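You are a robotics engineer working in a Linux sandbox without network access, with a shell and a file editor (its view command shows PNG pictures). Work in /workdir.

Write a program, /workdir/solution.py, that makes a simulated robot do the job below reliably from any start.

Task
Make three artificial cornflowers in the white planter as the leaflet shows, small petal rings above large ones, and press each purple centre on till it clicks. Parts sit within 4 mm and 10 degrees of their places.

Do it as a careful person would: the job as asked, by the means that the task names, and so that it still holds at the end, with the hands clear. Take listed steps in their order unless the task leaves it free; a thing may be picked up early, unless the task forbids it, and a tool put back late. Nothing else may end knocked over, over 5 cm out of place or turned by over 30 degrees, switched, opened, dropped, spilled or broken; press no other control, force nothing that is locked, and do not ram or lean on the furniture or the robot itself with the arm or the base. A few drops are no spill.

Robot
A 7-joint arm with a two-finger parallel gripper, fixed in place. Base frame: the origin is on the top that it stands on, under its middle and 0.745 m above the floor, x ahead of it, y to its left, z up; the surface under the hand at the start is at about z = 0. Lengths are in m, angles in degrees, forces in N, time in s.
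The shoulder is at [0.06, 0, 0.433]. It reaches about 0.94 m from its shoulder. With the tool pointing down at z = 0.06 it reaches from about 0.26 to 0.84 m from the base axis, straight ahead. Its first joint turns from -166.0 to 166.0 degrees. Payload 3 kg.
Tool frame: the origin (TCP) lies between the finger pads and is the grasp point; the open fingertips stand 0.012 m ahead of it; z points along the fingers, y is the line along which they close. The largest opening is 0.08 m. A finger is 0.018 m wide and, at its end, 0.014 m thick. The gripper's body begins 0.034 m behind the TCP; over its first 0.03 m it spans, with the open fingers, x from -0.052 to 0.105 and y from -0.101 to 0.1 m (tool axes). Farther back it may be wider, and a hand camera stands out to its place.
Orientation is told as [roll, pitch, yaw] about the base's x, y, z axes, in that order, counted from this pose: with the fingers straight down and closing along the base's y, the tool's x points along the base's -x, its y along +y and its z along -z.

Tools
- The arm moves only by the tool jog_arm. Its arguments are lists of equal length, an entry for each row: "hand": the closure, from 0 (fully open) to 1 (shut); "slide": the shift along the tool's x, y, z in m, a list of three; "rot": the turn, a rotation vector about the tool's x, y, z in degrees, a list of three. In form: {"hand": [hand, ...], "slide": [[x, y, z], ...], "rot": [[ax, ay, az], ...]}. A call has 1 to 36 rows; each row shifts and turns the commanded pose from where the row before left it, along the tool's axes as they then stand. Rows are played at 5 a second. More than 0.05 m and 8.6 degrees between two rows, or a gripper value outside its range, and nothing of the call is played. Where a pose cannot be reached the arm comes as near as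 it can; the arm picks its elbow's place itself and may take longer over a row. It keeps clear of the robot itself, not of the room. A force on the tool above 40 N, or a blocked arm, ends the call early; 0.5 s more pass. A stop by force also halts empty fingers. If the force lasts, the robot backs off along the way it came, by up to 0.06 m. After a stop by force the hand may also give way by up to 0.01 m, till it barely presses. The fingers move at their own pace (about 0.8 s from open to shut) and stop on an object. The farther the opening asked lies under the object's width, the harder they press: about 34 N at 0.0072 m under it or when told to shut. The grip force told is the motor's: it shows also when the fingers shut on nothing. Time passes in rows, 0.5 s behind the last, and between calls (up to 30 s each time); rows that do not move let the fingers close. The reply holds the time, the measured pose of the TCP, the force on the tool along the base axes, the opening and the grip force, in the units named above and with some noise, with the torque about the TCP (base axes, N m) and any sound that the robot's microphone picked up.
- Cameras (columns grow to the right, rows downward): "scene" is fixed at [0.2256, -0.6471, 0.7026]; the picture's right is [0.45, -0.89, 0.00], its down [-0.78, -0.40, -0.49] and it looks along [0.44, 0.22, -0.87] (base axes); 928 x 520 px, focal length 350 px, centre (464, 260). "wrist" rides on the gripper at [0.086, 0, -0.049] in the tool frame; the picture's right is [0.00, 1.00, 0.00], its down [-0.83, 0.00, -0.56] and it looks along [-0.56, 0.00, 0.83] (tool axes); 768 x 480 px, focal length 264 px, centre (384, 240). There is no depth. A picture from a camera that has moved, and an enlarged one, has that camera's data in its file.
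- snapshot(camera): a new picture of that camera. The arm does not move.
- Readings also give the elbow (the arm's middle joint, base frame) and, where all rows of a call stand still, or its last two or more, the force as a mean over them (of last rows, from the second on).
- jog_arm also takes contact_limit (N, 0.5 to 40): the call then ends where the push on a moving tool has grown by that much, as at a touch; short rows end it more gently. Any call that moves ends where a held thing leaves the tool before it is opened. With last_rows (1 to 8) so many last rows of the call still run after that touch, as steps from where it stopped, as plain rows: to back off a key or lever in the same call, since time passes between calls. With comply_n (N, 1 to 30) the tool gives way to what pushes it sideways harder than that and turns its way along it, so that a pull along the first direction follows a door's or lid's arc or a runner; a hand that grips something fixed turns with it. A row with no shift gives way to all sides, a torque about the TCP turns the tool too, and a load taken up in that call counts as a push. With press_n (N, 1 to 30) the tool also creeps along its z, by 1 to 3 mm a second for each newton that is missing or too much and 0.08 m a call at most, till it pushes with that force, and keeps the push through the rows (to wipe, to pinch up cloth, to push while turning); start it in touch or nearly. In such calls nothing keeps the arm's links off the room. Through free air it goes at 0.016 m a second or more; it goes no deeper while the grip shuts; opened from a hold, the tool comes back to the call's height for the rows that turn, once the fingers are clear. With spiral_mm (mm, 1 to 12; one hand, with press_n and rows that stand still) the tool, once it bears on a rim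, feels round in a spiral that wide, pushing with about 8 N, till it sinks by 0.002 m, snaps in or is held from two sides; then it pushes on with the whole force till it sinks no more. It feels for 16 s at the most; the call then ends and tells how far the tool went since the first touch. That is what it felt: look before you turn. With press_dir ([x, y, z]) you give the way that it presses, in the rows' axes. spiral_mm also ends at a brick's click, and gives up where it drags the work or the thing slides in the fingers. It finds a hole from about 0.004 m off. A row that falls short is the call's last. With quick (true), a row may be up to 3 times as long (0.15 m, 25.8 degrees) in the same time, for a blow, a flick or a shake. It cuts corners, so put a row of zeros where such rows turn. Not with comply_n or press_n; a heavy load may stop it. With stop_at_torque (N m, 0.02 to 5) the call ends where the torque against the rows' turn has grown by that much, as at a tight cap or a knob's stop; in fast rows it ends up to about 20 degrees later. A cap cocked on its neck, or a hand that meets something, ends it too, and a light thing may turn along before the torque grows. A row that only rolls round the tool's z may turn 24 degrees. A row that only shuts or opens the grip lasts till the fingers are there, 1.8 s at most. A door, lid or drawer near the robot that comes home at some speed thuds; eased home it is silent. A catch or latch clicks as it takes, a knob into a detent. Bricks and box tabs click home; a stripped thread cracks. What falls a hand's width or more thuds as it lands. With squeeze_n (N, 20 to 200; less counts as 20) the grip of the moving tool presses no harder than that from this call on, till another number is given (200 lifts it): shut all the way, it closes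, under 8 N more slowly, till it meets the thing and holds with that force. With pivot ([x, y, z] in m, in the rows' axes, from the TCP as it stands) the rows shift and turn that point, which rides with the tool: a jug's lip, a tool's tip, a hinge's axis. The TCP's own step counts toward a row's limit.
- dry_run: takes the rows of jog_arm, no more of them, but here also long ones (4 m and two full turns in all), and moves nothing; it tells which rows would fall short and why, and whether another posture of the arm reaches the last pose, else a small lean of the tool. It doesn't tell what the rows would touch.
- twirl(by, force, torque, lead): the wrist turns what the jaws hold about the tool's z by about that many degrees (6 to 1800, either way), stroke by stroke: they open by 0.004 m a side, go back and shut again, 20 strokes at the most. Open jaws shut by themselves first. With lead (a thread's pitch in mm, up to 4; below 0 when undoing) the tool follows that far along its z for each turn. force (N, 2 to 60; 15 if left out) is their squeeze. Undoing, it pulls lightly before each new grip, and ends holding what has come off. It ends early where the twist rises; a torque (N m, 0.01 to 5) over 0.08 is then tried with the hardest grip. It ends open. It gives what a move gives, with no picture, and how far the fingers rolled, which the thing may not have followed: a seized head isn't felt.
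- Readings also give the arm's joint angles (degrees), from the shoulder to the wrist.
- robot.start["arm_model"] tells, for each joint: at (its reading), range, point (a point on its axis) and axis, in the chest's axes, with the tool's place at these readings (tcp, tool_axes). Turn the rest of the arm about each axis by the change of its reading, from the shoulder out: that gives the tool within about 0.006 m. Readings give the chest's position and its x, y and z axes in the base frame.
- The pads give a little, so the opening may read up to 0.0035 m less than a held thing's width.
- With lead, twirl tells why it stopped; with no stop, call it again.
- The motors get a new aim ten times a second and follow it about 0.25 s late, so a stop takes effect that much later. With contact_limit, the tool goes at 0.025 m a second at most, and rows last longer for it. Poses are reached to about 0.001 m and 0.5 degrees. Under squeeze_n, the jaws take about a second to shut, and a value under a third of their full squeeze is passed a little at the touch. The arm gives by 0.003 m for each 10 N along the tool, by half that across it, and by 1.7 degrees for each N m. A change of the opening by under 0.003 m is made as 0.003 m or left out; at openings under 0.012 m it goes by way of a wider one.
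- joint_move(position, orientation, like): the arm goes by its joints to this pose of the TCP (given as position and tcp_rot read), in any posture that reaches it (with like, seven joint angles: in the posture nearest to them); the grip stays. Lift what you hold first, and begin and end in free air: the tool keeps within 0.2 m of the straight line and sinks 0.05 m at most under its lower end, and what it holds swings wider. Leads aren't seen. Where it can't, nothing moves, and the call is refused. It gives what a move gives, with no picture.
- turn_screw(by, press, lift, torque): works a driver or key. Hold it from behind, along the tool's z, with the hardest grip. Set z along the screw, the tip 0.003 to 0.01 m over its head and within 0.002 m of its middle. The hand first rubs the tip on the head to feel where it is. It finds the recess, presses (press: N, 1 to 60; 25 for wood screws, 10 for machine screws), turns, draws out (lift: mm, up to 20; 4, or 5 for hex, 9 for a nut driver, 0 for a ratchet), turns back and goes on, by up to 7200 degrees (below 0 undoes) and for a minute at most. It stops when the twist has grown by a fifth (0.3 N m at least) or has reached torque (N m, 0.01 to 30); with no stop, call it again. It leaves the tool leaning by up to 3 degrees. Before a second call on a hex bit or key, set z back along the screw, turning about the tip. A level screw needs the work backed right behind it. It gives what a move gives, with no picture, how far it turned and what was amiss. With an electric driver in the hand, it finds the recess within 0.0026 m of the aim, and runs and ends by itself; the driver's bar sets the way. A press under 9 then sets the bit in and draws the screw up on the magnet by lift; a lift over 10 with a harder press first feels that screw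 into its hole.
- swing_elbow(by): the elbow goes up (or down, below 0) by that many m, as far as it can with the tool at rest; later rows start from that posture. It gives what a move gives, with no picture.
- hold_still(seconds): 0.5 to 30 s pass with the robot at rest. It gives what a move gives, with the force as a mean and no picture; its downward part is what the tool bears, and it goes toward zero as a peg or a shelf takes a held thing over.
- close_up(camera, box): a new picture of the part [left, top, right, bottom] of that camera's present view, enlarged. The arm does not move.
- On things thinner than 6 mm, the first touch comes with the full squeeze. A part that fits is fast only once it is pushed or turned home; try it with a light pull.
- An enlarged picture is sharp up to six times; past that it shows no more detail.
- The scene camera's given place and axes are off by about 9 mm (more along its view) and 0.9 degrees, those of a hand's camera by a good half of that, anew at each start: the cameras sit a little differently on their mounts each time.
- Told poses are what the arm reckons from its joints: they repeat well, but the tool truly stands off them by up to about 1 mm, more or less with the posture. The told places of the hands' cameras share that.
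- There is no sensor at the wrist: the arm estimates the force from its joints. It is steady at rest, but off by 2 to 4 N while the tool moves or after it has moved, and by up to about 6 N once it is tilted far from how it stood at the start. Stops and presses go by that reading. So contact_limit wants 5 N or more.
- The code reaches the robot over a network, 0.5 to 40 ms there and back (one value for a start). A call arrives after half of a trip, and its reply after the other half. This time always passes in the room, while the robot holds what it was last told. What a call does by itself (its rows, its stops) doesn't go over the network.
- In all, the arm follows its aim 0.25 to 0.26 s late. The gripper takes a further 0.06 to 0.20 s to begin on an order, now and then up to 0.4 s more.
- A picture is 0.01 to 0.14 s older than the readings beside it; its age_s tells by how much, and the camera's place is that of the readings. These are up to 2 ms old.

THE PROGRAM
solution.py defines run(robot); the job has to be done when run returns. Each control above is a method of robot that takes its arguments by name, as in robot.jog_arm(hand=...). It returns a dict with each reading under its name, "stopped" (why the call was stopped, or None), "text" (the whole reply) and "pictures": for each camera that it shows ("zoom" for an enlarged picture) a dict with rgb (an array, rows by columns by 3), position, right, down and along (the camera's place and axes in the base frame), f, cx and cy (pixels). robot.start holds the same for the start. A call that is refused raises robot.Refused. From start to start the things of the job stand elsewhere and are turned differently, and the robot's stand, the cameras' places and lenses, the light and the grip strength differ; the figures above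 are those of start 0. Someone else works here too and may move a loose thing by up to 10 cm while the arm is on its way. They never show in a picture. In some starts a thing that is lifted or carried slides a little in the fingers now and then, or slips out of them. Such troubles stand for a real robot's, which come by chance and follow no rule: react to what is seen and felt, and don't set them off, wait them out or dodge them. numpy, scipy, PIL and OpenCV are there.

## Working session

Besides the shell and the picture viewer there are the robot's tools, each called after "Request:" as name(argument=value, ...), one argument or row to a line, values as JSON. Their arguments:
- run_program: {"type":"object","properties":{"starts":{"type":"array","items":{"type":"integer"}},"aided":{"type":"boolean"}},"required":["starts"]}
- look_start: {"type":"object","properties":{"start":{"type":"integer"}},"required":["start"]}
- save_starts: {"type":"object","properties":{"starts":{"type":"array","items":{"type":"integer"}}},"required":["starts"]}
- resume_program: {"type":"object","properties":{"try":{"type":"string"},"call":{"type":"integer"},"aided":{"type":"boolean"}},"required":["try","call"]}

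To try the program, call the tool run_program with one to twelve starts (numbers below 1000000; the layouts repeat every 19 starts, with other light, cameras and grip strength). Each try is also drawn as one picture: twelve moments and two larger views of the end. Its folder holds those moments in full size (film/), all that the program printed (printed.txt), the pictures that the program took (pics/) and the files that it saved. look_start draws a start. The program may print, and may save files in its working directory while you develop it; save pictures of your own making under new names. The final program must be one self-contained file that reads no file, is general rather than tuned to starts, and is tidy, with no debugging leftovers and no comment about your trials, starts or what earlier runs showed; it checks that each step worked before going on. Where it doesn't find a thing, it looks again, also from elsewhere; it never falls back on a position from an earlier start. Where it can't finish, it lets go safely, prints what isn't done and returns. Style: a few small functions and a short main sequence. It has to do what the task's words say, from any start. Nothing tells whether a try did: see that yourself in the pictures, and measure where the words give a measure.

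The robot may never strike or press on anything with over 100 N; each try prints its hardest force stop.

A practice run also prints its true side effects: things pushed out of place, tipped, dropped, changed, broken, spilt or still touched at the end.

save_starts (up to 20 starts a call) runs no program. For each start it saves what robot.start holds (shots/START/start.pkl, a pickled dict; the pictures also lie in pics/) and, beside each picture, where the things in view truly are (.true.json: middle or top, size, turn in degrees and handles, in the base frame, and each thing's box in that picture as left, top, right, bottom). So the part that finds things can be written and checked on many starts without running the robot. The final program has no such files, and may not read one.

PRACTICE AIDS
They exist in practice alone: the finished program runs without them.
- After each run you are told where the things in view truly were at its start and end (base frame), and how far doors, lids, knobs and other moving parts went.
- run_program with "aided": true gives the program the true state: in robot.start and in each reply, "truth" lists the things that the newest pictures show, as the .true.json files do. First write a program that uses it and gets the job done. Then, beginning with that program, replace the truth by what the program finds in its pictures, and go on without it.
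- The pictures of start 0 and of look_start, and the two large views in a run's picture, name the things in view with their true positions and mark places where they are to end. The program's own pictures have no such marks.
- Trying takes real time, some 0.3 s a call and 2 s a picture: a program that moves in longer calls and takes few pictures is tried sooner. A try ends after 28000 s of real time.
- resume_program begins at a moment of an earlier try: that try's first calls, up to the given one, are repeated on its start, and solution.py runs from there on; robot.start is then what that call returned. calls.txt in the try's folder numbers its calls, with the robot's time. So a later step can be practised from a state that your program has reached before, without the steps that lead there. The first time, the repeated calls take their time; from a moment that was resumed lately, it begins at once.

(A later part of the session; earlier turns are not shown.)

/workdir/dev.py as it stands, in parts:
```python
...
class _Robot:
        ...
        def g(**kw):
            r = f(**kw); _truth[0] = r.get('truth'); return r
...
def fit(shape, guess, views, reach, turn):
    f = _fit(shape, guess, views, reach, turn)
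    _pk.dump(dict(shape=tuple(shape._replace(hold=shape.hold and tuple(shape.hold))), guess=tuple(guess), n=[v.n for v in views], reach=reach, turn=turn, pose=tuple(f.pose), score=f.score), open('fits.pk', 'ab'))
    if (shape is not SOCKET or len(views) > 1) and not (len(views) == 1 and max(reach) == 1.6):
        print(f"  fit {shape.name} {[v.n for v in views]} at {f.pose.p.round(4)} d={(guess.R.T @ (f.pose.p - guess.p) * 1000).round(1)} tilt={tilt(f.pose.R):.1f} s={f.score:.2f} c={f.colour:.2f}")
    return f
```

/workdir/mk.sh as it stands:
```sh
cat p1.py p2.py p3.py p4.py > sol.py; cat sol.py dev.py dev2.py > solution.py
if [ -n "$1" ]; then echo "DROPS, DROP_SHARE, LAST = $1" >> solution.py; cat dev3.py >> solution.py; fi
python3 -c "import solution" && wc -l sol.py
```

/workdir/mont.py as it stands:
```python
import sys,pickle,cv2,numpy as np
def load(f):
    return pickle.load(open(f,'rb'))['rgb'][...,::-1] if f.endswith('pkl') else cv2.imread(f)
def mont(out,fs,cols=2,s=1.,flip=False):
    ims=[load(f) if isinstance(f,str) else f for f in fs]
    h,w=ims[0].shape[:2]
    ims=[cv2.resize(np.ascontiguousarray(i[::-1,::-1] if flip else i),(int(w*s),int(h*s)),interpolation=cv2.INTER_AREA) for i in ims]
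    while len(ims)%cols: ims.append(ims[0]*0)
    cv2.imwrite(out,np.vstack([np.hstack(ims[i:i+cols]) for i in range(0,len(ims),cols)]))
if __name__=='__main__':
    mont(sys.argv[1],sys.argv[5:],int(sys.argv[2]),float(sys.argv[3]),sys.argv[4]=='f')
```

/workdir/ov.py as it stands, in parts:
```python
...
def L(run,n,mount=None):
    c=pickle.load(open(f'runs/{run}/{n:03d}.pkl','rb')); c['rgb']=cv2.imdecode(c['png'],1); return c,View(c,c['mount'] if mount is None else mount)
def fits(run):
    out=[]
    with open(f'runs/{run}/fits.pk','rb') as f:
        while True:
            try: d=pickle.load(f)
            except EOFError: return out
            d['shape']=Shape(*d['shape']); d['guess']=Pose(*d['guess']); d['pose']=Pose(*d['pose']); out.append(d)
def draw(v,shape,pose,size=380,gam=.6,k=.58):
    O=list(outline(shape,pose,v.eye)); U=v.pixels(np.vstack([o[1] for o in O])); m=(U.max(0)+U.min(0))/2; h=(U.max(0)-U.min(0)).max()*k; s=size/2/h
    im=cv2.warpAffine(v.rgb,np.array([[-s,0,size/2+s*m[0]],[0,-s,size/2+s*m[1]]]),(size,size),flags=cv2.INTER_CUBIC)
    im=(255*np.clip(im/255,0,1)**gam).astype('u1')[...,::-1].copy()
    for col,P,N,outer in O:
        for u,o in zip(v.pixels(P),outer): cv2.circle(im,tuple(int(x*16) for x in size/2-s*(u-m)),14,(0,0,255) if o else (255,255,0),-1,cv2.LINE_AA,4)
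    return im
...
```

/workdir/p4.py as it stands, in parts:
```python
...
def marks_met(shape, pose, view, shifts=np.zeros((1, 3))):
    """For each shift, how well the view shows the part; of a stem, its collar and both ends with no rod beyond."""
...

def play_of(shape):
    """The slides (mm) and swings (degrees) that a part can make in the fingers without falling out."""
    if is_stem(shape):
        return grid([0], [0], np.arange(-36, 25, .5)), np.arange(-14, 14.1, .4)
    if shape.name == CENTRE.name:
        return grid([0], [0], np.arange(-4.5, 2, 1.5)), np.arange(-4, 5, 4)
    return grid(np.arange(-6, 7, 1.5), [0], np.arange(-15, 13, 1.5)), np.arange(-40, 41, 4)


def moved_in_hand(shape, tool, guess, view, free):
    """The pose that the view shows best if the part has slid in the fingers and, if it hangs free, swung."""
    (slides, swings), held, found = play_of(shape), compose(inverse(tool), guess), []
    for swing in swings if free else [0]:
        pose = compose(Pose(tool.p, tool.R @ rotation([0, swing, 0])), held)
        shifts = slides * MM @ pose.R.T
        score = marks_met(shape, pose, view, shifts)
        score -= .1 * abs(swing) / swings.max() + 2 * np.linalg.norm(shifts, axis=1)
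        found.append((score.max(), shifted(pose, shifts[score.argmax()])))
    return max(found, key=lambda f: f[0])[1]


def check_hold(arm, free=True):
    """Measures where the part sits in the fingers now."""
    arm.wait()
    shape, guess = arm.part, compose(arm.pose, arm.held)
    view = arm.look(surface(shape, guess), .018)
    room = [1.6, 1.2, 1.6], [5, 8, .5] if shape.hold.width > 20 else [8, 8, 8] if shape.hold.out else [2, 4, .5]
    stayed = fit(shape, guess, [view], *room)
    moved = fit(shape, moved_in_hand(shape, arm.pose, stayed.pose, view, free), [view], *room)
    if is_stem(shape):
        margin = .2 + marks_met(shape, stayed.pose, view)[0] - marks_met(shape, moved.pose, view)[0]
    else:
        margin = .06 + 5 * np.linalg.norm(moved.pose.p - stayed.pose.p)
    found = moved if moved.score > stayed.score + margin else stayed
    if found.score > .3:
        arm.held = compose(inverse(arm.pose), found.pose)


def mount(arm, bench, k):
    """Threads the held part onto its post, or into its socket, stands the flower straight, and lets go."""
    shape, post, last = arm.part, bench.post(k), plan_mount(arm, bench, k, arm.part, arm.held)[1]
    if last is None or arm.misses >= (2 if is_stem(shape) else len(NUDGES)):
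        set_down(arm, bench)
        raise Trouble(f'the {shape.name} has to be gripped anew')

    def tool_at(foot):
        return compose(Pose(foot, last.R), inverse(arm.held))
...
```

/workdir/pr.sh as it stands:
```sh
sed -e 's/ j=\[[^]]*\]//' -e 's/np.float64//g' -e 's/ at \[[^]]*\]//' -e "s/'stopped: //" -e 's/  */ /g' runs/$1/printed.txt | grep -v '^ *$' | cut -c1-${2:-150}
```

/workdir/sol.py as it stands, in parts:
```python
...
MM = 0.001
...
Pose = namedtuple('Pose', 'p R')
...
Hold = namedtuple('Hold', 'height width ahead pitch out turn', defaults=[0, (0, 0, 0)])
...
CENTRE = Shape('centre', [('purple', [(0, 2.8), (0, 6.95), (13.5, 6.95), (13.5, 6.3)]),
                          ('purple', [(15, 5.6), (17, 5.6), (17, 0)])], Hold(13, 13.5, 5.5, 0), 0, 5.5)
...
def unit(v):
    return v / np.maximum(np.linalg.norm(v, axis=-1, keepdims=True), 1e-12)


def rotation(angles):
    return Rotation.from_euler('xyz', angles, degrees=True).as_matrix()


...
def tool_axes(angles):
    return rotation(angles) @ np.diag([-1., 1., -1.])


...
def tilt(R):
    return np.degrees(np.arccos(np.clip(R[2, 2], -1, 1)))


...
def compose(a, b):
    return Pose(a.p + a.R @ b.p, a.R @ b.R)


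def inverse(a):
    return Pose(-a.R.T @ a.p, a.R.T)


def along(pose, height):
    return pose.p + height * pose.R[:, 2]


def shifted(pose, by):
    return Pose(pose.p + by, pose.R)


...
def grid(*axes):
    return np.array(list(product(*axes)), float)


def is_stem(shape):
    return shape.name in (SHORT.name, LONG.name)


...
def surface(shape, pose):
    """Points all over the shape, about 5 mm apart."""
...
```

```bash
cd /workdir; bash pr.sh 035_start83 170 | head -50; echo; bash pr.sh 035_start87 170 | head -40; cat t33.py
```

```text
 planter [[0.3411, -0.3227, 0.0549], [0.4331, -0.3245, 0.0549], [0.5251, -0.3263, 0.0549]] [ 0.0019 0.0008 0.0073 0.0077 -0.0053 0.007 ]
 survey 14s 17 missing [] []
== 1 long stem t=67.8
 fit long stem [27, 28] d=[-0.2 0.8 0.4] tilt=2.4 s=0.64 c=0.65
 got 1s t=107.2 p=[0.2206, -0.2229, 0.1752] r=[-2.6, -35.2, 123.0] w=0.0055 
 fit socket [30, 31] d=[ 0.5 -0.6 0.9] tilt=0.0 s=0.98 c=1.00
 ! t=140.9 p=[0.434, -0.3264, 0.1577] r=[-0.1, -35.1, 133.9] w=0.0055 ['stopped in row 28: F']
 put 3s t=146.2 p=[0.4436, -0.3367, 0.1783] r=[-0.1, -35.1, 133.9] w=0.0174 
 fit stem tip [34, 35] d=[-0.1 0.1 -0.8] tilt=0.1 s=0.94 c=1.00
== 2 short stem t=151.3
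 fit short stem [36, 37] d=[0.2 0.3 0.2] tilt=0.2 s=0.62 c=0.63
 got 1s t=179.3 p=[0.1508, -0.2179, 0.1418] r=[0.0, -35.3, 106.9] w=0.0053 
 fit socket [39, 40] d=[ 0.1 -0. 0.2] tilt=0.0 s=0.96 c=0.99
 put 3s t=220.8 p=[0.5355, -0.3332, 0.1435] r=[0.0, -36.2, 149.1] w=0.0172 
 fit stem tip [43, 44] d=[-0.5 -0.2 -1. ] tilt=0.2 s=0.82 c=0.69
== 0 short stem t=226.1
 fit short stem [45, 46] d=[ 0.8 -0.7 0.1] tilt=0.3 s=0.59 c=0.63
 got 1s t=255.3 p=[0.0758, -0.2198, 0.1412] r=[-0.1, -35.0, 94.1] w=0.0055 
 ! t=264.1 p=[0.3038, -0.4259, 0.2649] r=[0.4, -34.9, 73.9] w=0.0004 ['heard: thud', 'stopped in row 36: the held thing left the tool']
Adding the short stem to flower 1: the short stem slipped out of the fingers.
 planter [[0.3411, -0.3227, 0.0549], [0.4331, -0.3245, 0.0549], [0.5251, -0.3263, 0.0549]] [ 0.0019 0.0008 0.0073 0.0077 -0.0053 0.007 ]
 fit stem tip [49, 50] d=[ -1.7 -10.4 -3.8] tilt=0.7 s=0.09 c=0.05
 lying 19s short stem 319 [69, 70, 71, 72, 73, 74] mid=[ 0.3742 -0.3967 0.0052] tilt=90 s=0.76 true []
 survey 36s 15 missing [] [('short stem', [0.312, -0.415, 0.005])]
Adding the short stem to flower 1: there is no room for the hand.
 planter [[0.3411, -0.3227, 0.0549], [0.4331, -0.3245, 0.0549], [0.5251, -0.3263, 0.0549]] [ 0.0019 0.0008 0.0073 0.0077 -0.0053 0.007 ]
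 fit stem tip [77, 78] d=[ -1.4 -10.6 -3.9] tilt=0.3 s=0.14 c=0.06
 lying 20s short stem 323 [97, 98, 99, 100, 101, 102] mid=[ 0.3742 -0.3969 0.0057] tilt=91 s=0.78 true []
 survey 37s 15 missing [] [('short stem', [0.312, -0.415, 0.007])]
Adding the short stem to flower 1: there is no room for the hand.
 planter [[0.3411, -0.3227, 0.0549], [0.4331, -0.3245, 0.0549], [0.5251, -0.3263, 0.0549]] [ 0.0019 0.0008 0.0073 0.0077 -0.0053 0.007 ]
 fit stem tip [105, 106] d=[ -1.6 -10.7 -4.6] tilt=0.6 s=0.11 c=0.05
 lying 20s short stem 316 [125, 126, 127, 128, 129, 130] mid=[ 0.3741 -0.3967 0.0051] tilt=90 s=0.76 true []
 survey 38s 15 missing [] [('short stem', [0.312, -0.415, 0.005])]
Adding the short stem to flower 1: there is no room for the hand.
 planter [[0.3411, -0.3227, 0.0549], [0.4331, -0.3245, 0.0549], [0.5251, -0.3263, 0.0549]] [ 0.0019 0.0008 0.0073 0.0077 -0.0053 0.007 ]
 fit stem tip [133, 134] d=[ -1.4 -10.8 -4.1] tilt=0.5 s=0.13 c=0.04
 lying 20s short stem 322 [153, 154, 155, 156, 157, 158] mid=[ 0.3742 -0.3968 0.0056] tilt=91 s=0.78 true []
 survey 38s 15 missing [] [('short stem', [0.312, -0.415, 0.006])]
Adding the short stem to flower 1: there is no room for the hand.
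 planter [[0.3411, -0.3227, 0.0549], [0.4331, -0.3245, 0.0549], [0.5251, -0.3263, 0.0549]] [ 0.0019 0.0008 0.0073 0.0077 -0.0053 0.007 ]
 fit stem tip [161, 162] d=[ -1.6 -10.6 -4.5] tilt=0.7 s=0.11 c=0.05
 lying 20s short stem 314 [181, 182, 183, 184, 185, 186] mid=[ 0.3742 -0.3969 0.0056] tilt=91 s=0.78 true []
 survey 38s 15 missing [] [('short stem', [0.312, -0.415, 0.006])]
Adding the short stem to flower 1: there is no room for the hand.
 planter [[0.3411, -0.3227, 0.0549], [0.4331, -0.3245, 0.0549], [0.5251, -0.3263, 0.0549]] [ 0.0019 0.0008 0.0073 0.0077 -0.0053 0.007 ]
 fit stem tip [189, 190] d=[-1.5 -7.6 -1.2] tilt=0.9 s=0.05 c=0.01
 lying 20s short stem 317 [209, 210, 211, 212, 213, 214] mid=[ 0.3741 -0.3966 0.0054] tilt=90 s=0.77 true []
 survey 38s 15 missing [] [('short stem', [0.312, -0.415, 0.006])]
Adding the short stem to flower 1: there is no room for the hand.

 planter [[0.3332, -0.3273, 0.0544], [0.4252, -0.3235, 0.0544], [0.5171, -0.3198, 0.0544]] [ 0.0033 -0.0022 0.0018 0.0018 0.0032 0.0018]
 survey 15s 17 missing [] []
== 1 long stem t=69.1
 fit long stem [27, 28] d=[ 1.1 0.1 -0.3] tilt=2.7 s=0.66 c=0.64
 got 1s t=111.5 p=[0.2165, -0.2661, 0.1752] r=[-3.1, -36.0, 121.8] w=0.0053 
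 ! t=125.8 p=[0.4768, -0.4152, 0.31] r=[0.2, -34.8, 137.2] w=0.0 ['heard: thud', 'stopped in row 6: the held thing left the tool']
Adding the long stem to flower 2: the long stem slipped out of the fingers.
 ! t=126.9 p=[0.4769, -0.4152, 0.31] r=[0.3, -34.8, 137.2] w=0.02 ['heard: thud']
 planter [[0.3332, -0.3273, 0.0544], [0.4252, -0.3235, 0.0544], [0.5171, -0.3198, 0.0544]] [ 0.0033 -0.0022 0.0018 0.0018 0.0032 0.0018]
 fit stem tip [33, 34] d=[ 7.4 -5.8 -0.3] tilt=1.3 s=0.00 c=0.00
 lying 18s long stem 374 [53, 54, 55, 56, 57, 58] mid=[ 0.3675 -0.4172 0.0054] tilt=89 s=0.83 true []
 survey 33s 17 missing [] [('long stem', [0.45, -0.421, 0.004])]
Adding the long stem to flower 2: there is no room for the hand.
 planter [[0.3332, -0.3273, 0.0544], [0.4252, -0.3235, 0.0544], [0.5171, -0.3198, 0.0544]] [ 0.0033 -0.0022 0.0018 0.0018 0.0032 0.0018]
 fit stem tip [61, 62] d=[ 8.6 -6.3 -1.8] tilt=0.8 s=0.01 c=0.00
 lying 19s long stem 368 [81, 82, 83, 84, 85, 86] mid=[ 0.3676 -0.4172 0.0053] tilt=89 s=0.81 true []
 survey 36s 17 missing [] [('long stem', [0.45, -0.421, 0.004])]
Adding the long stem to flower 2: there is no room for the hand.
 planter [[0.3332, -0.3273, 0.0544], [0.4252, -0.3235, 0.0544], [0.5171, -0.3198, 0.0544]] [ 0.0033 -0.0022 0.0018 0.0018 0.0032 0.0018]
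 fit stem tip [89, 90] d=[ 0.2 -6.7 -1.1] tilt=1.1 s=-0.00 c=0.00
 lying 19s long stem 361 [109, 110, 111, 112, 113, 114] mid=[ 0.3677 -0.4172 0.0056] tilt=89 s=0.82 true []
 survey 36s 17 missing [] [('long stem', [0.45, -0.421, 0.004])]
Adding the long stem to flower 2: there is no room for the hand.
 planter [[0.3332, -0.3273, 0.0544], [0.4252, -0.3235, 0.0544], [0.5171, -0.3198, 0.0544]] [ 0.0033 -0.0022 0.0018 0.0018 0.0032 0.0018]
 fit stem tip [117, 118] d=[ 2.6 -2. -2. ] tilt=0.3 s=0.01 c=0.00
 lying 20s long stem 362 [137, 138, 139, 140, 141, 142] mid=[ 0.3675 -0.4172 0.0053] tilt=89 s=0.80 true []
 survey 37s 17 missing [] [('long stem', [0.45, -0.421, 0.004])]
Adding the long stem to flower 2: there is no room for the hand.
 planter [[0.3332, -0.3273, 0.0544], [0.4252, -0.3235, 0.0544], [0.5171, -0.3198, 0.0544]] [ 0.0033 -0.0022 0.0018 0.0018 0.0032 0.0018]
 fit stem tip [145, 146] d=[ 8.4 -6.2 -1.3] tilt=1.1 s=0.01 c=0.00
 lying 20s long stem 365 [165, 166, 167, 168, 169, 170] mid=[ 0.3677 -0.4174 0.0056] tilt=89 s=0.81 true []
 survey 38s 17 missing [] [('long stem', [0.45, -0.421, 0.004])]
Adding the long stem to flower 2: there is no room for the hand.
 planter [[0.3332, -0.3273, 0.0544], [0.4252, -0.3235, 0.0544], [0.5171, -0.3198, 0.0544]] [ 0.0033 -0.0022 0.0018 0.0018 0.0032 0.0018]
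 fit stem tip [173, 174] d=[ 7.4 -6.3 -1. ] tilt=0.9 s=0.02 c=0.00
 lying 20s long stem 364 [193, 194, 195, 196, 197, 198] mid=[ 0.3676 -0.4172 0.0053] tilt=89 s=0.82 true []
 survey 38s 17 missing [] [('long stem', [0.45, -0.421, 0.004])]
Adding the long stem to flower 2: there is no room for the hand.
 planter [[0.3332, -0.3273, 0.0544], [0.4252, -0.3235, 0.0544], [0.5171, -0.3198, 0.0544]] [ 0.0033 -0.0022 0.0018 0.0018 0.0032 0.0018]
 fit stem tip [201, 202] d=[ 1.4 -2. -2.2] tilt=0.0 s=-0.01 c=0.00
from ov import *
import time,sys,glob
class R: start=pickle.load(open('shots/0/start.pkl','rb'))
arm=Arm(R); b=Bench(); F=sorted(glob.glob('v/bench_*.pk')); b.sockets,P=pickle.load(open(F[int(sys.argv[1])%19],'rb')); S={s.name:s for s in SHAPES}
b.parts=[Part(S[n],Pose(*p)) for n,p in P]
rs=np.random.RandomState(int(sys.argv[1])); im=np.full((560,860,3),255,'u1'); px=lambda p:(int((p[0]+.05)*1000),int((-.1-p[1])*1000))
O=b.obstacles(); [cv2.circle(im,px(o),1,(90,90,90)) for o in O[O[:,2]<.06]]
def can(pt):
    if plan_fetch(arm,b,k,pt)[1] is not None: return 'd'
    try:
        (_,tool),o=plan_grab(arm,b,pt); arm.part,arm.held=pt.shape,in_line(compose(inverse(tool),pt.pose)); t=plan_set_down(arm,b); r='g'
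        q=compose(t,arm.held); arm.part=None; q=Pose(q.p,rotation([0,tilt(q.R),heading(q.R[:,2])]))
        if plan_fetch(arm,b,k,Part(pt.shape,q))[1] is None: r='s'
        cv2.line(im,px(q.p),px(along(q,height_of(sh))),(200,200,200) if r=='g' else (255,0,255),1); cv2.circle(im,px(q.p),2,0,-1)
    except Trouble: r='x' if not arm.part else 'S'
    arm.part=None; return r
for k,sh in STEPS[:3]:
    part=min([p for p in b.parts if p.shape is sh],key=lambda p: np.linalg.norm(p.pose.p - b.sockets[1])); t0=time.time()
    b.parts=[p for p in b.parts if p is not part]; res=''
    while len(res)<12:
        yaw=rs.uniform(0,360); Rr=rotation([0,92,yaw])
        xy=part.pose.p[:2]+rs.uniform(0,1)*(b.sockets[k][:2]+[0,-.06]-part.pose.p[:2])+rs.normal(size=2)*.02
        p=Pose(np.r_[xy,0],Rr); p=shifted(p,-.02*Rr[:,2]); m=along(p,height_of(sh)/2)
        p=shifted(p,((.008 if m[0]<.25 and m[1]<-.23 else 0)-surface(sh,p)[:,2].min())*UP); Q=surface(sh,p)
        if cKDTree(b.obstacles()).query(Q)[0].min()<.003 or Q[:,1].max()>-.2 or in_planter(Q,b.sockets).any(): continue
        pt=Part(sh,p); r=can(pt)
        res+=r; cv2.line(im,px(p.p),px(along(p,height_of(sh))),dict(d=(0,160,0),g=(255,0,0),x=(0,0,255),s=(255,0,255),S=(0,200,230))[r],2); cv2.circle(im,px(p.p),3,0,-1)
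    print(k,sh.name,res,round(time.time()-t0))
    b.stacks[k].append(sh)
cv2.imwrite(f'v/s{sys.argv[1]}.png',im)
```

```bash
cd /workdir; cat t46.py t42.py t48.py ov.py; grep -n "" runs/035_start82/calls.txt | awk -F'[ :]+' '1' | grep -E " (84[0-9]|85[0-9]|86[0-9])\.[0-9]" | cut -c1-220 | head -50
```

```text
from ov import *
import sys
ims=[]
for a in sys.argv[1:]:
    r,n=a.split(':'); r='025_start'+r if len(r)<4 else r; c,v=L(r,int(n))
    im=cv2.resize((255*np.clip(v.rgb/255,0,1)**.7).astype('u1')[::-1,::-1,::-1],(320,200),interpolation=cv2.INTER_AREA).copy(); cv2.putText(im,n,(3,15),0,.5,(0,0,255)); ims.append(im)
mont('v/a.png',ims,4)
from ov import *
import sys
ims=[]
for a in sys.argv[1:]:
    r,n=a.split(':'); r='025_start'+r if len(r)<4 else r; n=int(n); c,v=L(r,n)
    im=(255*np.clip(v.rgb/255,0,1)**.7).astype('u1')[...,::-1].copy()
    ds=[d for d in fits(r) if n in d['n']]
    if ds:
        d=max(ds,key=lambda d:d['score'])
        for col,P,N,outer in outline(d['shape'],d['pose'],v.eye):
            for u in v.pixels(P): cv2.circle(im,tuple(int(x*16) for x in u),14,(0,0,255),-1,cv2.LINE_AA,4)
    im=cv2.resize(im[::-1,::-1],(640,400)); cv2.putText(im,a,(3,15),0,.5,(255,255,255)); ims.append(im)
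mont('v/a.png',ims,2)
# hold check on saved pictures: lists every case where the searched pose differs from the unmoved one
from ov import *
import sys,time,sol
class A:
    def wait(s): pass
    def look(s,*a): return s.v
for r in sys.argv[1:]:
    r=r.split('/')[-1]
    F=[d for d in fits(r) if len(d['n'])==1 and d['shape'].hold is not None]; out=[]; last=0; prev=None
    for a,b in zip(F[::2],F[1::2]):
        n=a['n'][0]; free=n!=last+1; last=n
        c,v=L(r,n); arm=A(); arm.v=v; arm.pose=Pose(np.array(c['p']),tool_axes(c['e'])); arm.part=a['shape']._replace(hold=Hold(*a['shape'].hold)); arm.held=compose(inverse(arm.pose),a['guess'])
        sc=[]; f0=sol.fit
        def f1(*x): y=f0(*x); sc.append(y); return y
        sol.fit=f1; check_hold(arm,free); sol.fit=f0
        s,m=sc; new=compose(arm.pose,arm.held); took=np.allclose(new.p,m.pose.p)
        d=s.pose.R.T@(m.pose.p-s.pose.p)*1000; ang=np.degrees(np.arccos(min(1,m.pose.R[:,2]@s.pose.R[:,2])))
        g=marks_met(arm.part,m.pose,v)[0]-marks_met(arm.part,s.pose,v)[0]
        if (np.linalg.norm(d)>1.2 or ang>3) and took and len(out)<4: out.append(f"{'*' if took else ''}{arm.part.name[:7]}#{n}{'' if free else 'i'} {d.round(0).astype(int).tolist()} {ang:.0f}d {s.score:.2f}>{m.score:.2f} g{g:+.2f}")
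    print(r[9:],'; '.join(out),flush=True)
from sol import *
import glob,pickle
from mont import mont
def L(run,n,mount=None):
    c=pickle.load(open(f'runs/{run}/{n:03d}.pkl','rb')); c['rgb']=cv2.imdecode(c['png'],1); return c,View(c,c['mount'] if mount is None else mount)
def fits(run):
    out=[]
    with open(f'runs/{run}/fits.pk','rb') as f:
        while True:
            try: d=pickle.load(f)
            except EOFError: return out
            d['shape']=Shape(*d['shape']); d['guess']=Pose(*d['guess']); d['pose']=Pose(*d['pose']); out.append(d)
def draw(v,shape,pose,size=380,gam=.6,k=.58):
    O=list(outline(shape,pose,v.eye)); U=v.pixels(np.vstack([o[1] for o in O])); m=(U.max(0)+U.min(0))/2; h=(U.max(0)-U.min(0)).max()*k; s=size/2/h
    im=cv2.warpAffine(v.rgb,np.array([[-s,0,size/2+s*m[0]],[0,-s,size/2+s*m[1]]]),(size,size),flags=cv2.INTER_CUBIC)
    im=(255*np.clip(im/255,0,1)**gam).astype('u1')[...,::-1].copy()
    for col,P,N,outer in O:
        for u,o in zip(v.pixels(P),outer): cv2.circle(im,tuple(int(x*16) for x in size/2-s*(u-m)),14,(0,0,255) if o else (255,255,0),-1,cv2.LINE_AA,4)
    return im
if __name__=='__main__':
    import sys
    run=sys.argv[1]; ims=[]; F=fits(run)
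    for n in map(int,sys.argv[2:]):
        for d in F:
            if n in d['n']:
                im=draw(L(run,n)[1],d['shape'],d['pose'],320,k=.7); cv2.putText(im,f"{n} {d['score']:.2f}",(3,15),0,.5,(255,255,255)); ims.append(im)
    mont('v/a.png',ims,min(4,len(ims)))
566:566 840.8 s hold_still
567:567 840.8 s close_up
568:568 842.3 s jog_arm
569:569 843.2 s jog_arm
570:570 844.1 s jog_arm
571:571 847.3 s jog_arm
572:572 848.3 s hold_still
573:573 848.3 s close_up
574:574 851.0 s jog_arm
575:575 851.8 s jog_arm
576:576 854.4 s joint_move
577:577 855.4 s hold_still
578:578 855.5 s close_up
579:579 856.2 s close_up
580:580 861.5 s jog_arm
581:581 862.4 s jog_arm
582:582 863.5 s hold_still
583:583 863.5 s close_up
584:584 865.1 s jog_arm
585:585 865.1 s close_up
586:586 866.8 s jog_arm
587:587 866.9 s close_up
588:588 869.8 s jog_arm
```

```bash
cd /workdir; python3 t42.py 035_start82:125 035_start82:128 035_start82:129 035_start82:130 035_start82:131 035_start82:132; python3 - <<'E'
from ov import *
for d in fits('035_start82'):
    if 125<=d['n'][0]<=134: print(d['n'],d['shape'].name,d['pose'].p.round(4),round(tilt(d['pose'].R),1),round(d['score'],2),d['guess'].p.round(4))
for n in range(125,135):
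    c,v=L('035_start82',n); print(n,c['t'],c['p'],c['e'],c['w'])
E
```

```text
[125] large yellow ring [ 0.4186 -0.3045  0.2566] 0.5 0.59 [ 0.4187 -0.3049  0.257 ]
[125] large yellow ring [ 0.421  -0.3044  0.2553] 2.5 0.6 [ 0.4213 -0.3043  0.2552]
[126, 127] pin [ 0.4169 -0.3058  0.222 ] 0.3 0.76 [ 0.4165 -0.3057  0.2222]
[128] large yellow ring [ 0.4168 -0.3063  0.2332] 0.5 0.37 [ 0.4172 -0.3055  0.2338]
[128] large yellow ring [ 0.4193 -0.3066  0.2317] 3.1 0.43 [ 0.4195 -0.3061  0.2319]
[129] large yellow ring [ 0.4176 -0.306   0.2105] 1.0 0.37 [ 0.4174 -0.3056  0.2101]
[129] large yellow ring [ 0.4195 -0.3064  0.2094] 2.6 0.39 [ 0.4191 -0.3059  0.209 ]
[131] socket [ 0.3298 -0.3358  0.0542] 0.0 0.65 [ 0.3296 -0.3363  0.0542]
[131] socket [ 0.4166 -0.3058  0.0542] 0.0 0.73 [ 0.416  -0.3048  0.0542]
[131] socket [ 0.5037 -0.2757  0.0542] 0.0 0.49 [ 0.5025 -0.2734  0.0542]
[132] large yellow ring [ 0.4191 -0.3068  0.2564] 1.2 0.44 [ 0.4191 -0.3062  0.2564]
[132] large yellow ring [ 0.4218 -0.3069  0.2549] 4.8 0.48 [ 0.4219 -0.3066  0.255 ]
[133, 134] pin [ 0.4062 -0.3013  0.2222] 0.6 0.18 [ 0.4165 -0.3057  0.2222]
125 833.3 [ 0.4185 -0.3049  0.2726] [-0.2, 0.2, 4.2] 0.0549
126 835.0 [ 0.4209 -0.3374  0.2731] [-0.3, 0.2, 3.8] 0.0549
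127 836.7 [ 0.4162 -0.2728  0.2723] [-0.3, 0.1, 4.3] 0.0549
128 840.8 [ 0.4172 -0.3059  0.2498] [0.0, 0.7, 3.9] 0.0538
129 848.3 [ 0.4177 -0.3053  0.2267] [0.3, 0.2, 4.4] 0.0538
130 855.4 [ 0.4204 -0.3801  0.3601] [0.0, 12.1, 90.0] 0.0538
131 855.4 [ 0.4204 -0.3801  0.3601] [0.0, 12.1, 90.0] 0.0538
132 863.5 [ 0.4194 -0.3056  0.2726] [0.6, 1.0, 4.1] 0.0538
133 865.1 [ 0.4209 -0.338   0.2723] [0.6, 1.0, 4.0] 0.0538
134 866.8 [ 0.4173 -0.2731  0.2732] [0.6, 1.0, 4.0] 0.0538
```

View /workdir/v/a.png

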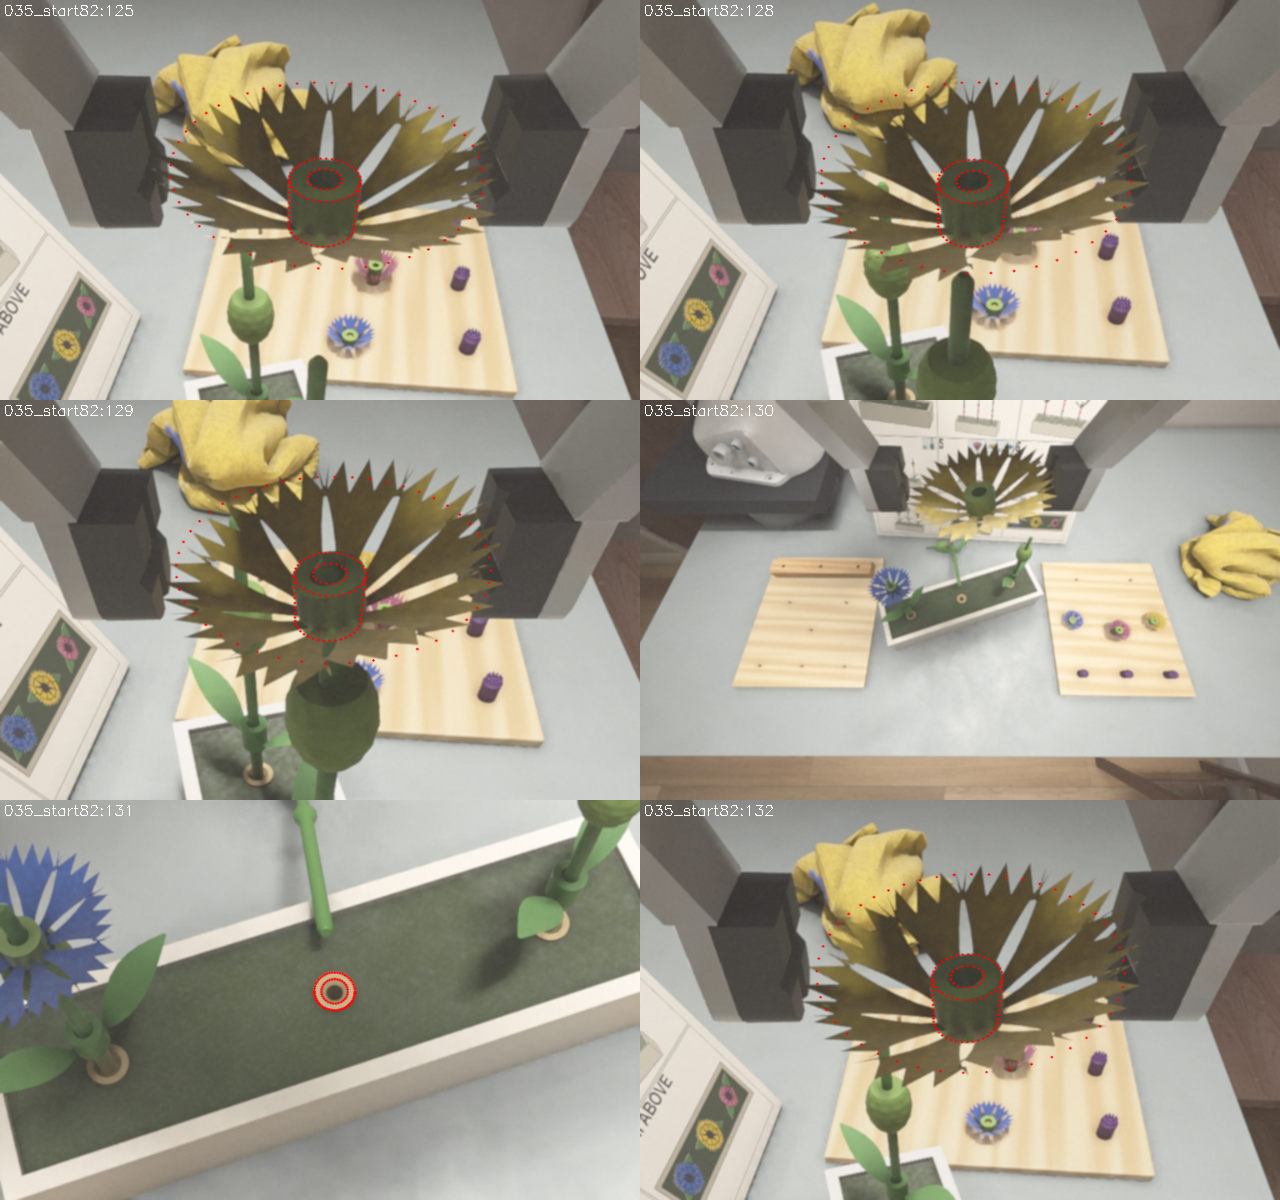

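```bash
cd /workdir; python3 - <<'E'
s=open('p4.py').read()
old=s[s.index("def play_of(shape):"):s.index("def check_hold(")]
new='''def play_of(shape):
    """The slides (mm) and the rolls and swings (degrees) that a part can make in the fingers without falling out."""
    if is_stem(shape):
        return grid([0], [0], np.arange(-36, 25, .5)), grid([0], np.arange(-14, 14.1, .4), [0])
    if shape.name == CENTRE.name:
        return grid([0], [0], np.arange(-4.5, 2, 1.5)), grid([0], np.arange(-4, 5, 4), [0])
    rolls = np.arange(-15, 16, 5) if shape.hold.width > 20 else [0]
    return grid(np.arange(-6, 7, 1.5), [0], np.arange(-15, 13, 1.5)), grid(rolls, np.arange(-40, 41, 4), [0])


def moved_in_hand(shape, tool, guess, view, free):
    """The pose that the view shows best if the part has slid in the fingers and, if it hangs free, turned."""
    (slides, turns), held, found = play_of(shape), compose(inverse(tool), guess), []
    for turn in turns if free else np.zeros((1, 3)):
        pose = compose(Pose(tool.p, tool.R @ rotation(turn)), held)
        shifts = slides * MM @ pose.R.T
        score = marks_met(shape, pose, view, shifts)
        score -= .1 * np.abs(turn).sum() / turns.max() + 2 * np.linalg.norm(shifts, axis=1)
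        found.append((score.max(), shifted(pose, shifts[score.argmax()])))
    return max(found, key=lambda f: f[0])[1]


'''
s=s.replace(old,new); open('p4.py','w').write(s)
E
bash mk.sh; cat > t52.py <<'E'
# hold check for rings on saved pictures, with details
from ov import *
import sys,time,sol
class A:
    def wait(s): pass
    def look(s,*a): return s.v
ims=[]
for r in sys.argv[1:]:
    r=r.split('/')[-1]
    F=[d for d in fits(r) if len(d['n'])==1 and d['shape'].hold is not None]; out=[]; last=0; prev=None
    for a,b in zip(F[::2],F[1::2]):
        n=a['n'][0]; free=n!=last+1; last=n
        if 'ring' not in a['shape'].name or not free: continue
        c,v=L(r,n); arm=A(); arm.v=v; arm.pose=Pose(np.array(c['p']),tool_axes(c['e'])); arm.part=a['shape']._replace(hold=Hold(*a['shape'].hold)); arm.held=compose(inverse(arm.pose),a['guess'])
        sc=[]; f0=sol.fit
        def f1(*x): y=f0(*x); sc.append(y); return y
        sol.fit=f1; t=time.time(); check_hold(arm,free); sol.fit=f0
        s,m=sc; new=compose(arm.pose,arm.held); took=np.allclose(new.p,m.pose.p)
        d=s.pose.R.T@(m.pose.p-s.pose.p)*1000; ang=Rotation.from_matrix(s.pose.R.T@m.pose.R).as_rotvec(degrees=True)
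        if took or s.score<.45: 
            out.append(f"{'*' if took else ''}{arm.part.name[:7]}#{n} {d.round(0).astype(int).tolist()} {ang[:2].round(0).astype(int).tolist()} {s.score:.2f}>{m.score:.2f} {time.time()-t:.0f}s")
            if took: im=draw(v,arm.part,new,320); cv2.putText(im,f'{r[9:]}:{n}',(3,15),0,.5,(0,0,255)); ims.append(im)
    print(r[9:],'; '.join(out),flush=True)
if ims: mont('v/a.png',ims[:12],4)
E
time python3 t52.py 035_start82
```

```text
1391 sol.py
82 *large y#128 [5, -2, -3] [-6, -1] 0.37>0.53 1s; large y#132 [3, 0, -2] [-1, -4] 0.44>0.48 1s
real	0m8.499s
user	0m8.430s
sys	0m0.170s
```

View /workdir/v/a.png

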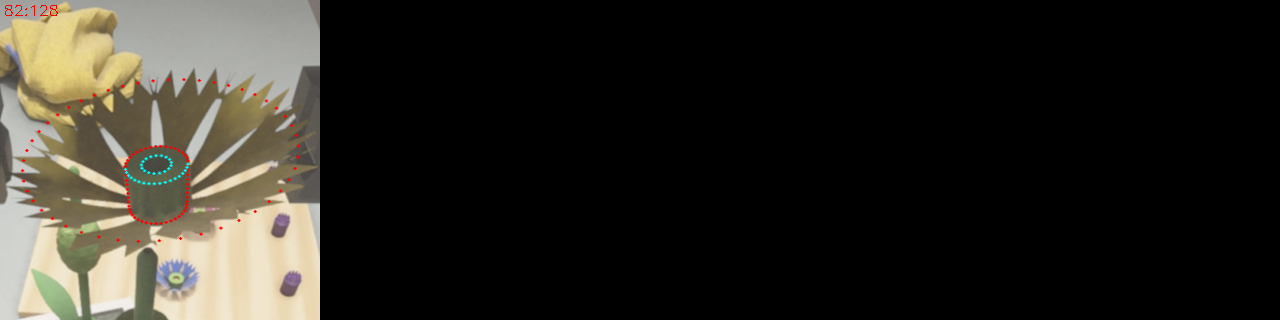

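```bash
cd /workdir; cat > t53.py <<'E'
from ov import *
r='035_start82'; ims=[]
for n in (125,128,132):
    d=[d for d in fits(r) if d['n']==[n]][0]; c,v=L(r,n); sh=d['shape']; g=d['guess']; tool=Pose(np.array(c['p']),tool_axes(c['e']))
    ray=unit(along(g,.009)-v.eye)
    for roll in (-12,-8,-4,0,4,8,12):
        row=[]
        for depth in (-3,0,3,6):
            p=compose(Pose(tool.p,tool.R@rotation([roll,0,0])),compose(inverse(tool),shifted(g,depth*MM*ray)))
            f=fit(sh,p,[v],[1.6,1.6,1.6],[5,8,.5]); row.append(f"{f.score:.2f} r{np.degrees(np.arcsin(f.pose.R[:,2]@tool.R[:,1])):+.0f} d{(f.pose.p-g.p)@ray*1000:+.1f}")
            if n==128 and roll in(8,) : ims.append(draw(v,sh,f.pose,320))
        print(n,roll,row)
mont('v/a.png',ims,4)
E
python3 t53.py
```

```text
125 -12 ['0.35 r-12 d-3.3', '0.43 r-11 d-0.4', '0.44 r-11 d+2.6', '0.39 r-12 d+5.6']
125 -8 ['0.44 r-7 d-3.2', '0.49 r-7 d-0.2', '0.50 r-7 d+2.8', '0.50 r-8 d+5.9']
125 -4 ['0.49 r-3 d-3.1', '0.56 r-3 d-0.0', '0.58 r-3 d+2.9', '0.55 r-4 d+6.0']
125 0 ['0.52 r+0 d-3.0', '0.59 r-0 d+0.1', '0.60 r-0 d+3.0', '0.58 r-0 d+6.1']
125 4 ['0.48 r+3 d-2.9', '0.56 r+3 d+0.1', '0.55 r+3 d+3.1', '0.58 r+4 d+6.1']
125 8 ['0.43 r+7 d-2.9', '0.45 r+7 d+0.1', '0.53 r+7 d+3.1', '0.48 r+8 d+6.2']
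125 12 ['0.38 r+11 d-2.9', '0.35 r+12 d-0.0', '0.36 r+12 d+3.0', '0.32 r+12 d+6.0']
128 -12 ['0.30 r-12 d-3.4', '0.28 r-12 d-0.4', '0.26 r-12 d+2.5', '0.28 r-12 d+5.5']
128 -8 ['0.28 r-8 d-3.3', '0.29 r-8 d-0.2', '0.28 r-8 d+2.8', '0.27 r-8 d+5.6']
128 -4 ['0.32 r-4 d-3.1', '0.31 r-4 d-0.2', '0.37 r-4 d+2.8', '0.35 r-4 d+5.8']
128 0 ['0.36 r+0 d-3.0', '0.37 r+0 d-0.0', '0.42 r+0 d+3.0', '0.43 r+1 d+6.0']
128 4 ['0.43 r+5 d-3.0', '0.47 r+5 d+0.1', '0.50 r+5 d+3.0', '0.48 r+4 d+6.1']
128 8 ['0.49 r+9 d-2.9', '0.55 r+9 d+0.1', '0.56 r+9 d+3.0', '0.57 r+8 d+6.2']
128 12 ['0.51 r+12 d-2.8', '0.58 r+11 d+0.1', '0.59 r+12 d+3.0', '0.55 r+12 d+6.2']
132 -12 ['0.28 r-11 d-3.4', '0.31 r-11 d-0.3', '0.30 r-11 d+2.6', '0.28 r-12 d+5.7']
132 -8 ['0.35 r-7 d-3.2', '0.34 r-7 d-0.2', '0.34 r-7 d+2.8', '0.34 r-7 d+5.9']
132 -4 ['0.35 r-3 d-3.1', '0.39 r-3 d-0.1', '0.42 r-3 d+2.9', '0.45 r-3 d+6.0']
132 0 ['0.41 r+2 d-2.9', '0.45 r+2 d+0.1', '0.49 r+1 d+3.1', '0.52 r+1 d+6.1']
132 4 ['0.46 r+6 d-2.8', '0.47 r+6 d+0.2', '0.52 r+5 d+3.2', '0.49 r+5 d+6.1']
132 8 ['0.50 r+9 d-2.8', '0.55 r+9 d+0.3', '0.58 r+9 d+3.1', '0.48 r+9 d+6.2']
132 12 ['0.48 r+13 d-2.8', '0.55 r+12 d+0.2', '0.55 r+13 d+3.2', '0.49 r+13 d+6.2']
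```

```bash
cd /workdir; python3 - <<'E'
s=open('p4.py').read()
old=s[s.index("def play_of(shape):"):s.index("def mount(")]
new='''def play_of(shape):
    """The slides (mm) and swings (degrees) that a part can make in the fingers without falling out."""
    if is_stem(shape):
        return grid([0], [0], np.arange(-36, 25, .5)), np.arange(-14, 14.1, .4)
    if shape.name == CENTRE.name:
        return grid([0], [0], np.arange(-4.5, 2, 1.5)), np.arange(-4, 5, 4)
    return grid(np.arange(-6, 7, 1.5), [0], np.arange(-15, 13, 1.5)), np.arange(-40, 41, 4)


def turned_in(tool, pose, angles):
    return compose(Pose(tool.p, tool.R @ rotation(angles)), compose(inverse(tool), pose))


def moved_in_hand(shape, tool, guess, view, free):
    """The pose that the view shows best if the part has slid in the fingers and, if it hangs free, swung."""
    (slides, swings), found = play_of(shape), []
    for swing in swings if free else [0]:
        pose = turned_in(tool, guess, [0, swing, 0])
        shifts = slides * MM @ pose.R.T
        score = marks_met(shape, pose, view, shifts)
        score -= .1 * abs(swing) / swings.max() + 2 * np.linalg.norm(shifts, axis=1)
        found.append((score.max(), shifted(pose, shifts[score.argmax()])))
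    return max(found, key=lambda f: f[0])[1]


def check_hold(arm, free=True):
    """Measures where the part sits in the fingers now; a ring, held by its petal tips, may have rolled as well."""
    arm.wait()
    shape, guess, ring = arm.part, compose(arm.pose, arm.held), arm.part.hold.width > 20
    view = arm.look(surface(shape, guess), .018)
    room = [1.6, 1.2, 1.6], [5, 8, .5] if ring else [8, 8, 8] if shape.hold.out else [2, 4, .5]
    stayed = fit(shape, guess, [view], *room)
    for roll in (-10, 10) if ring and free else ():
        rolled = fit(shape, turned_in(arm.pose, guess, [roll, 0, 0]), [view], *room)
        stayed = rolled if rolled.score > stayed.score + .06 else stayed
    moved = fit(shape, moved_in_hand(shape, arm.pose, stayed.pose, view, free), [view], *room)
    if is_stem(shape):
        margin = .2 + marks_met(shape, stayed.pose, view)[0] - marks_met(shape, moved.pose, view)[0]
    else:
        margin = .06 + 5 * np.linalg.norm(moved.pose.p - stayed.pose.p)
    found = moved if moved.score > stayed.score + margin else stayed
    if found.score > .3:
        arm.held = compose(inverse(arm.pose), found.pose)


'''
s=s.replace(old,new); open('p4.py','w').write(s)
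s=open('t52.py').read()
s=s.replace("s,m=sc; new=compose(arm.pose,arm.held); took=np.allclose(new.p,m.pose.p)","s=sc[0]; new=compose(arm.pose,arm.held); m=min(sc,key=lambda f:np.linalg.norm(f.pose.p-new.p)); took=m is not s")
s=s.replace("if took or s.score<.45: ","gap=max(sc[1].score,sc[2].score)-s.score\n        if took or s.score<.45 or gap>0: ").replace("{time.time()-t:.0f}s","gap {gap:+.2f}")
open('t52.py','w').write(s)
E
bash mk.sh; time python3 t52.py runs/035_* runs/025_*
```

```text
1397 sol.py
79 
80 
81 
82 *large y#128 [0, -2, 0] [-10, 0] 0.37>0.56 gap +0.20; *large y#132 [0, -1, 0] [-9, -2] 0.44>0.53 gap +0.09
83 
84 
85 *small b#146 [0, 0, 0] [0, -2] 0.67>0.73 gap -0.30
86 
87 
88 
89 
90 
66 
67 *small y#206 [2, 0, -1] [0, -10] 0.75>0.84 gap -0.04
68 
69 *small b#143 [0, 0, 0] [0, -5] 0.56>0.70 gap -0.19
70 
71 
72 
74 
75 
76 
77 
78 
real	1m13.682s
user	1m12.717s
sys	0m0.876s
```

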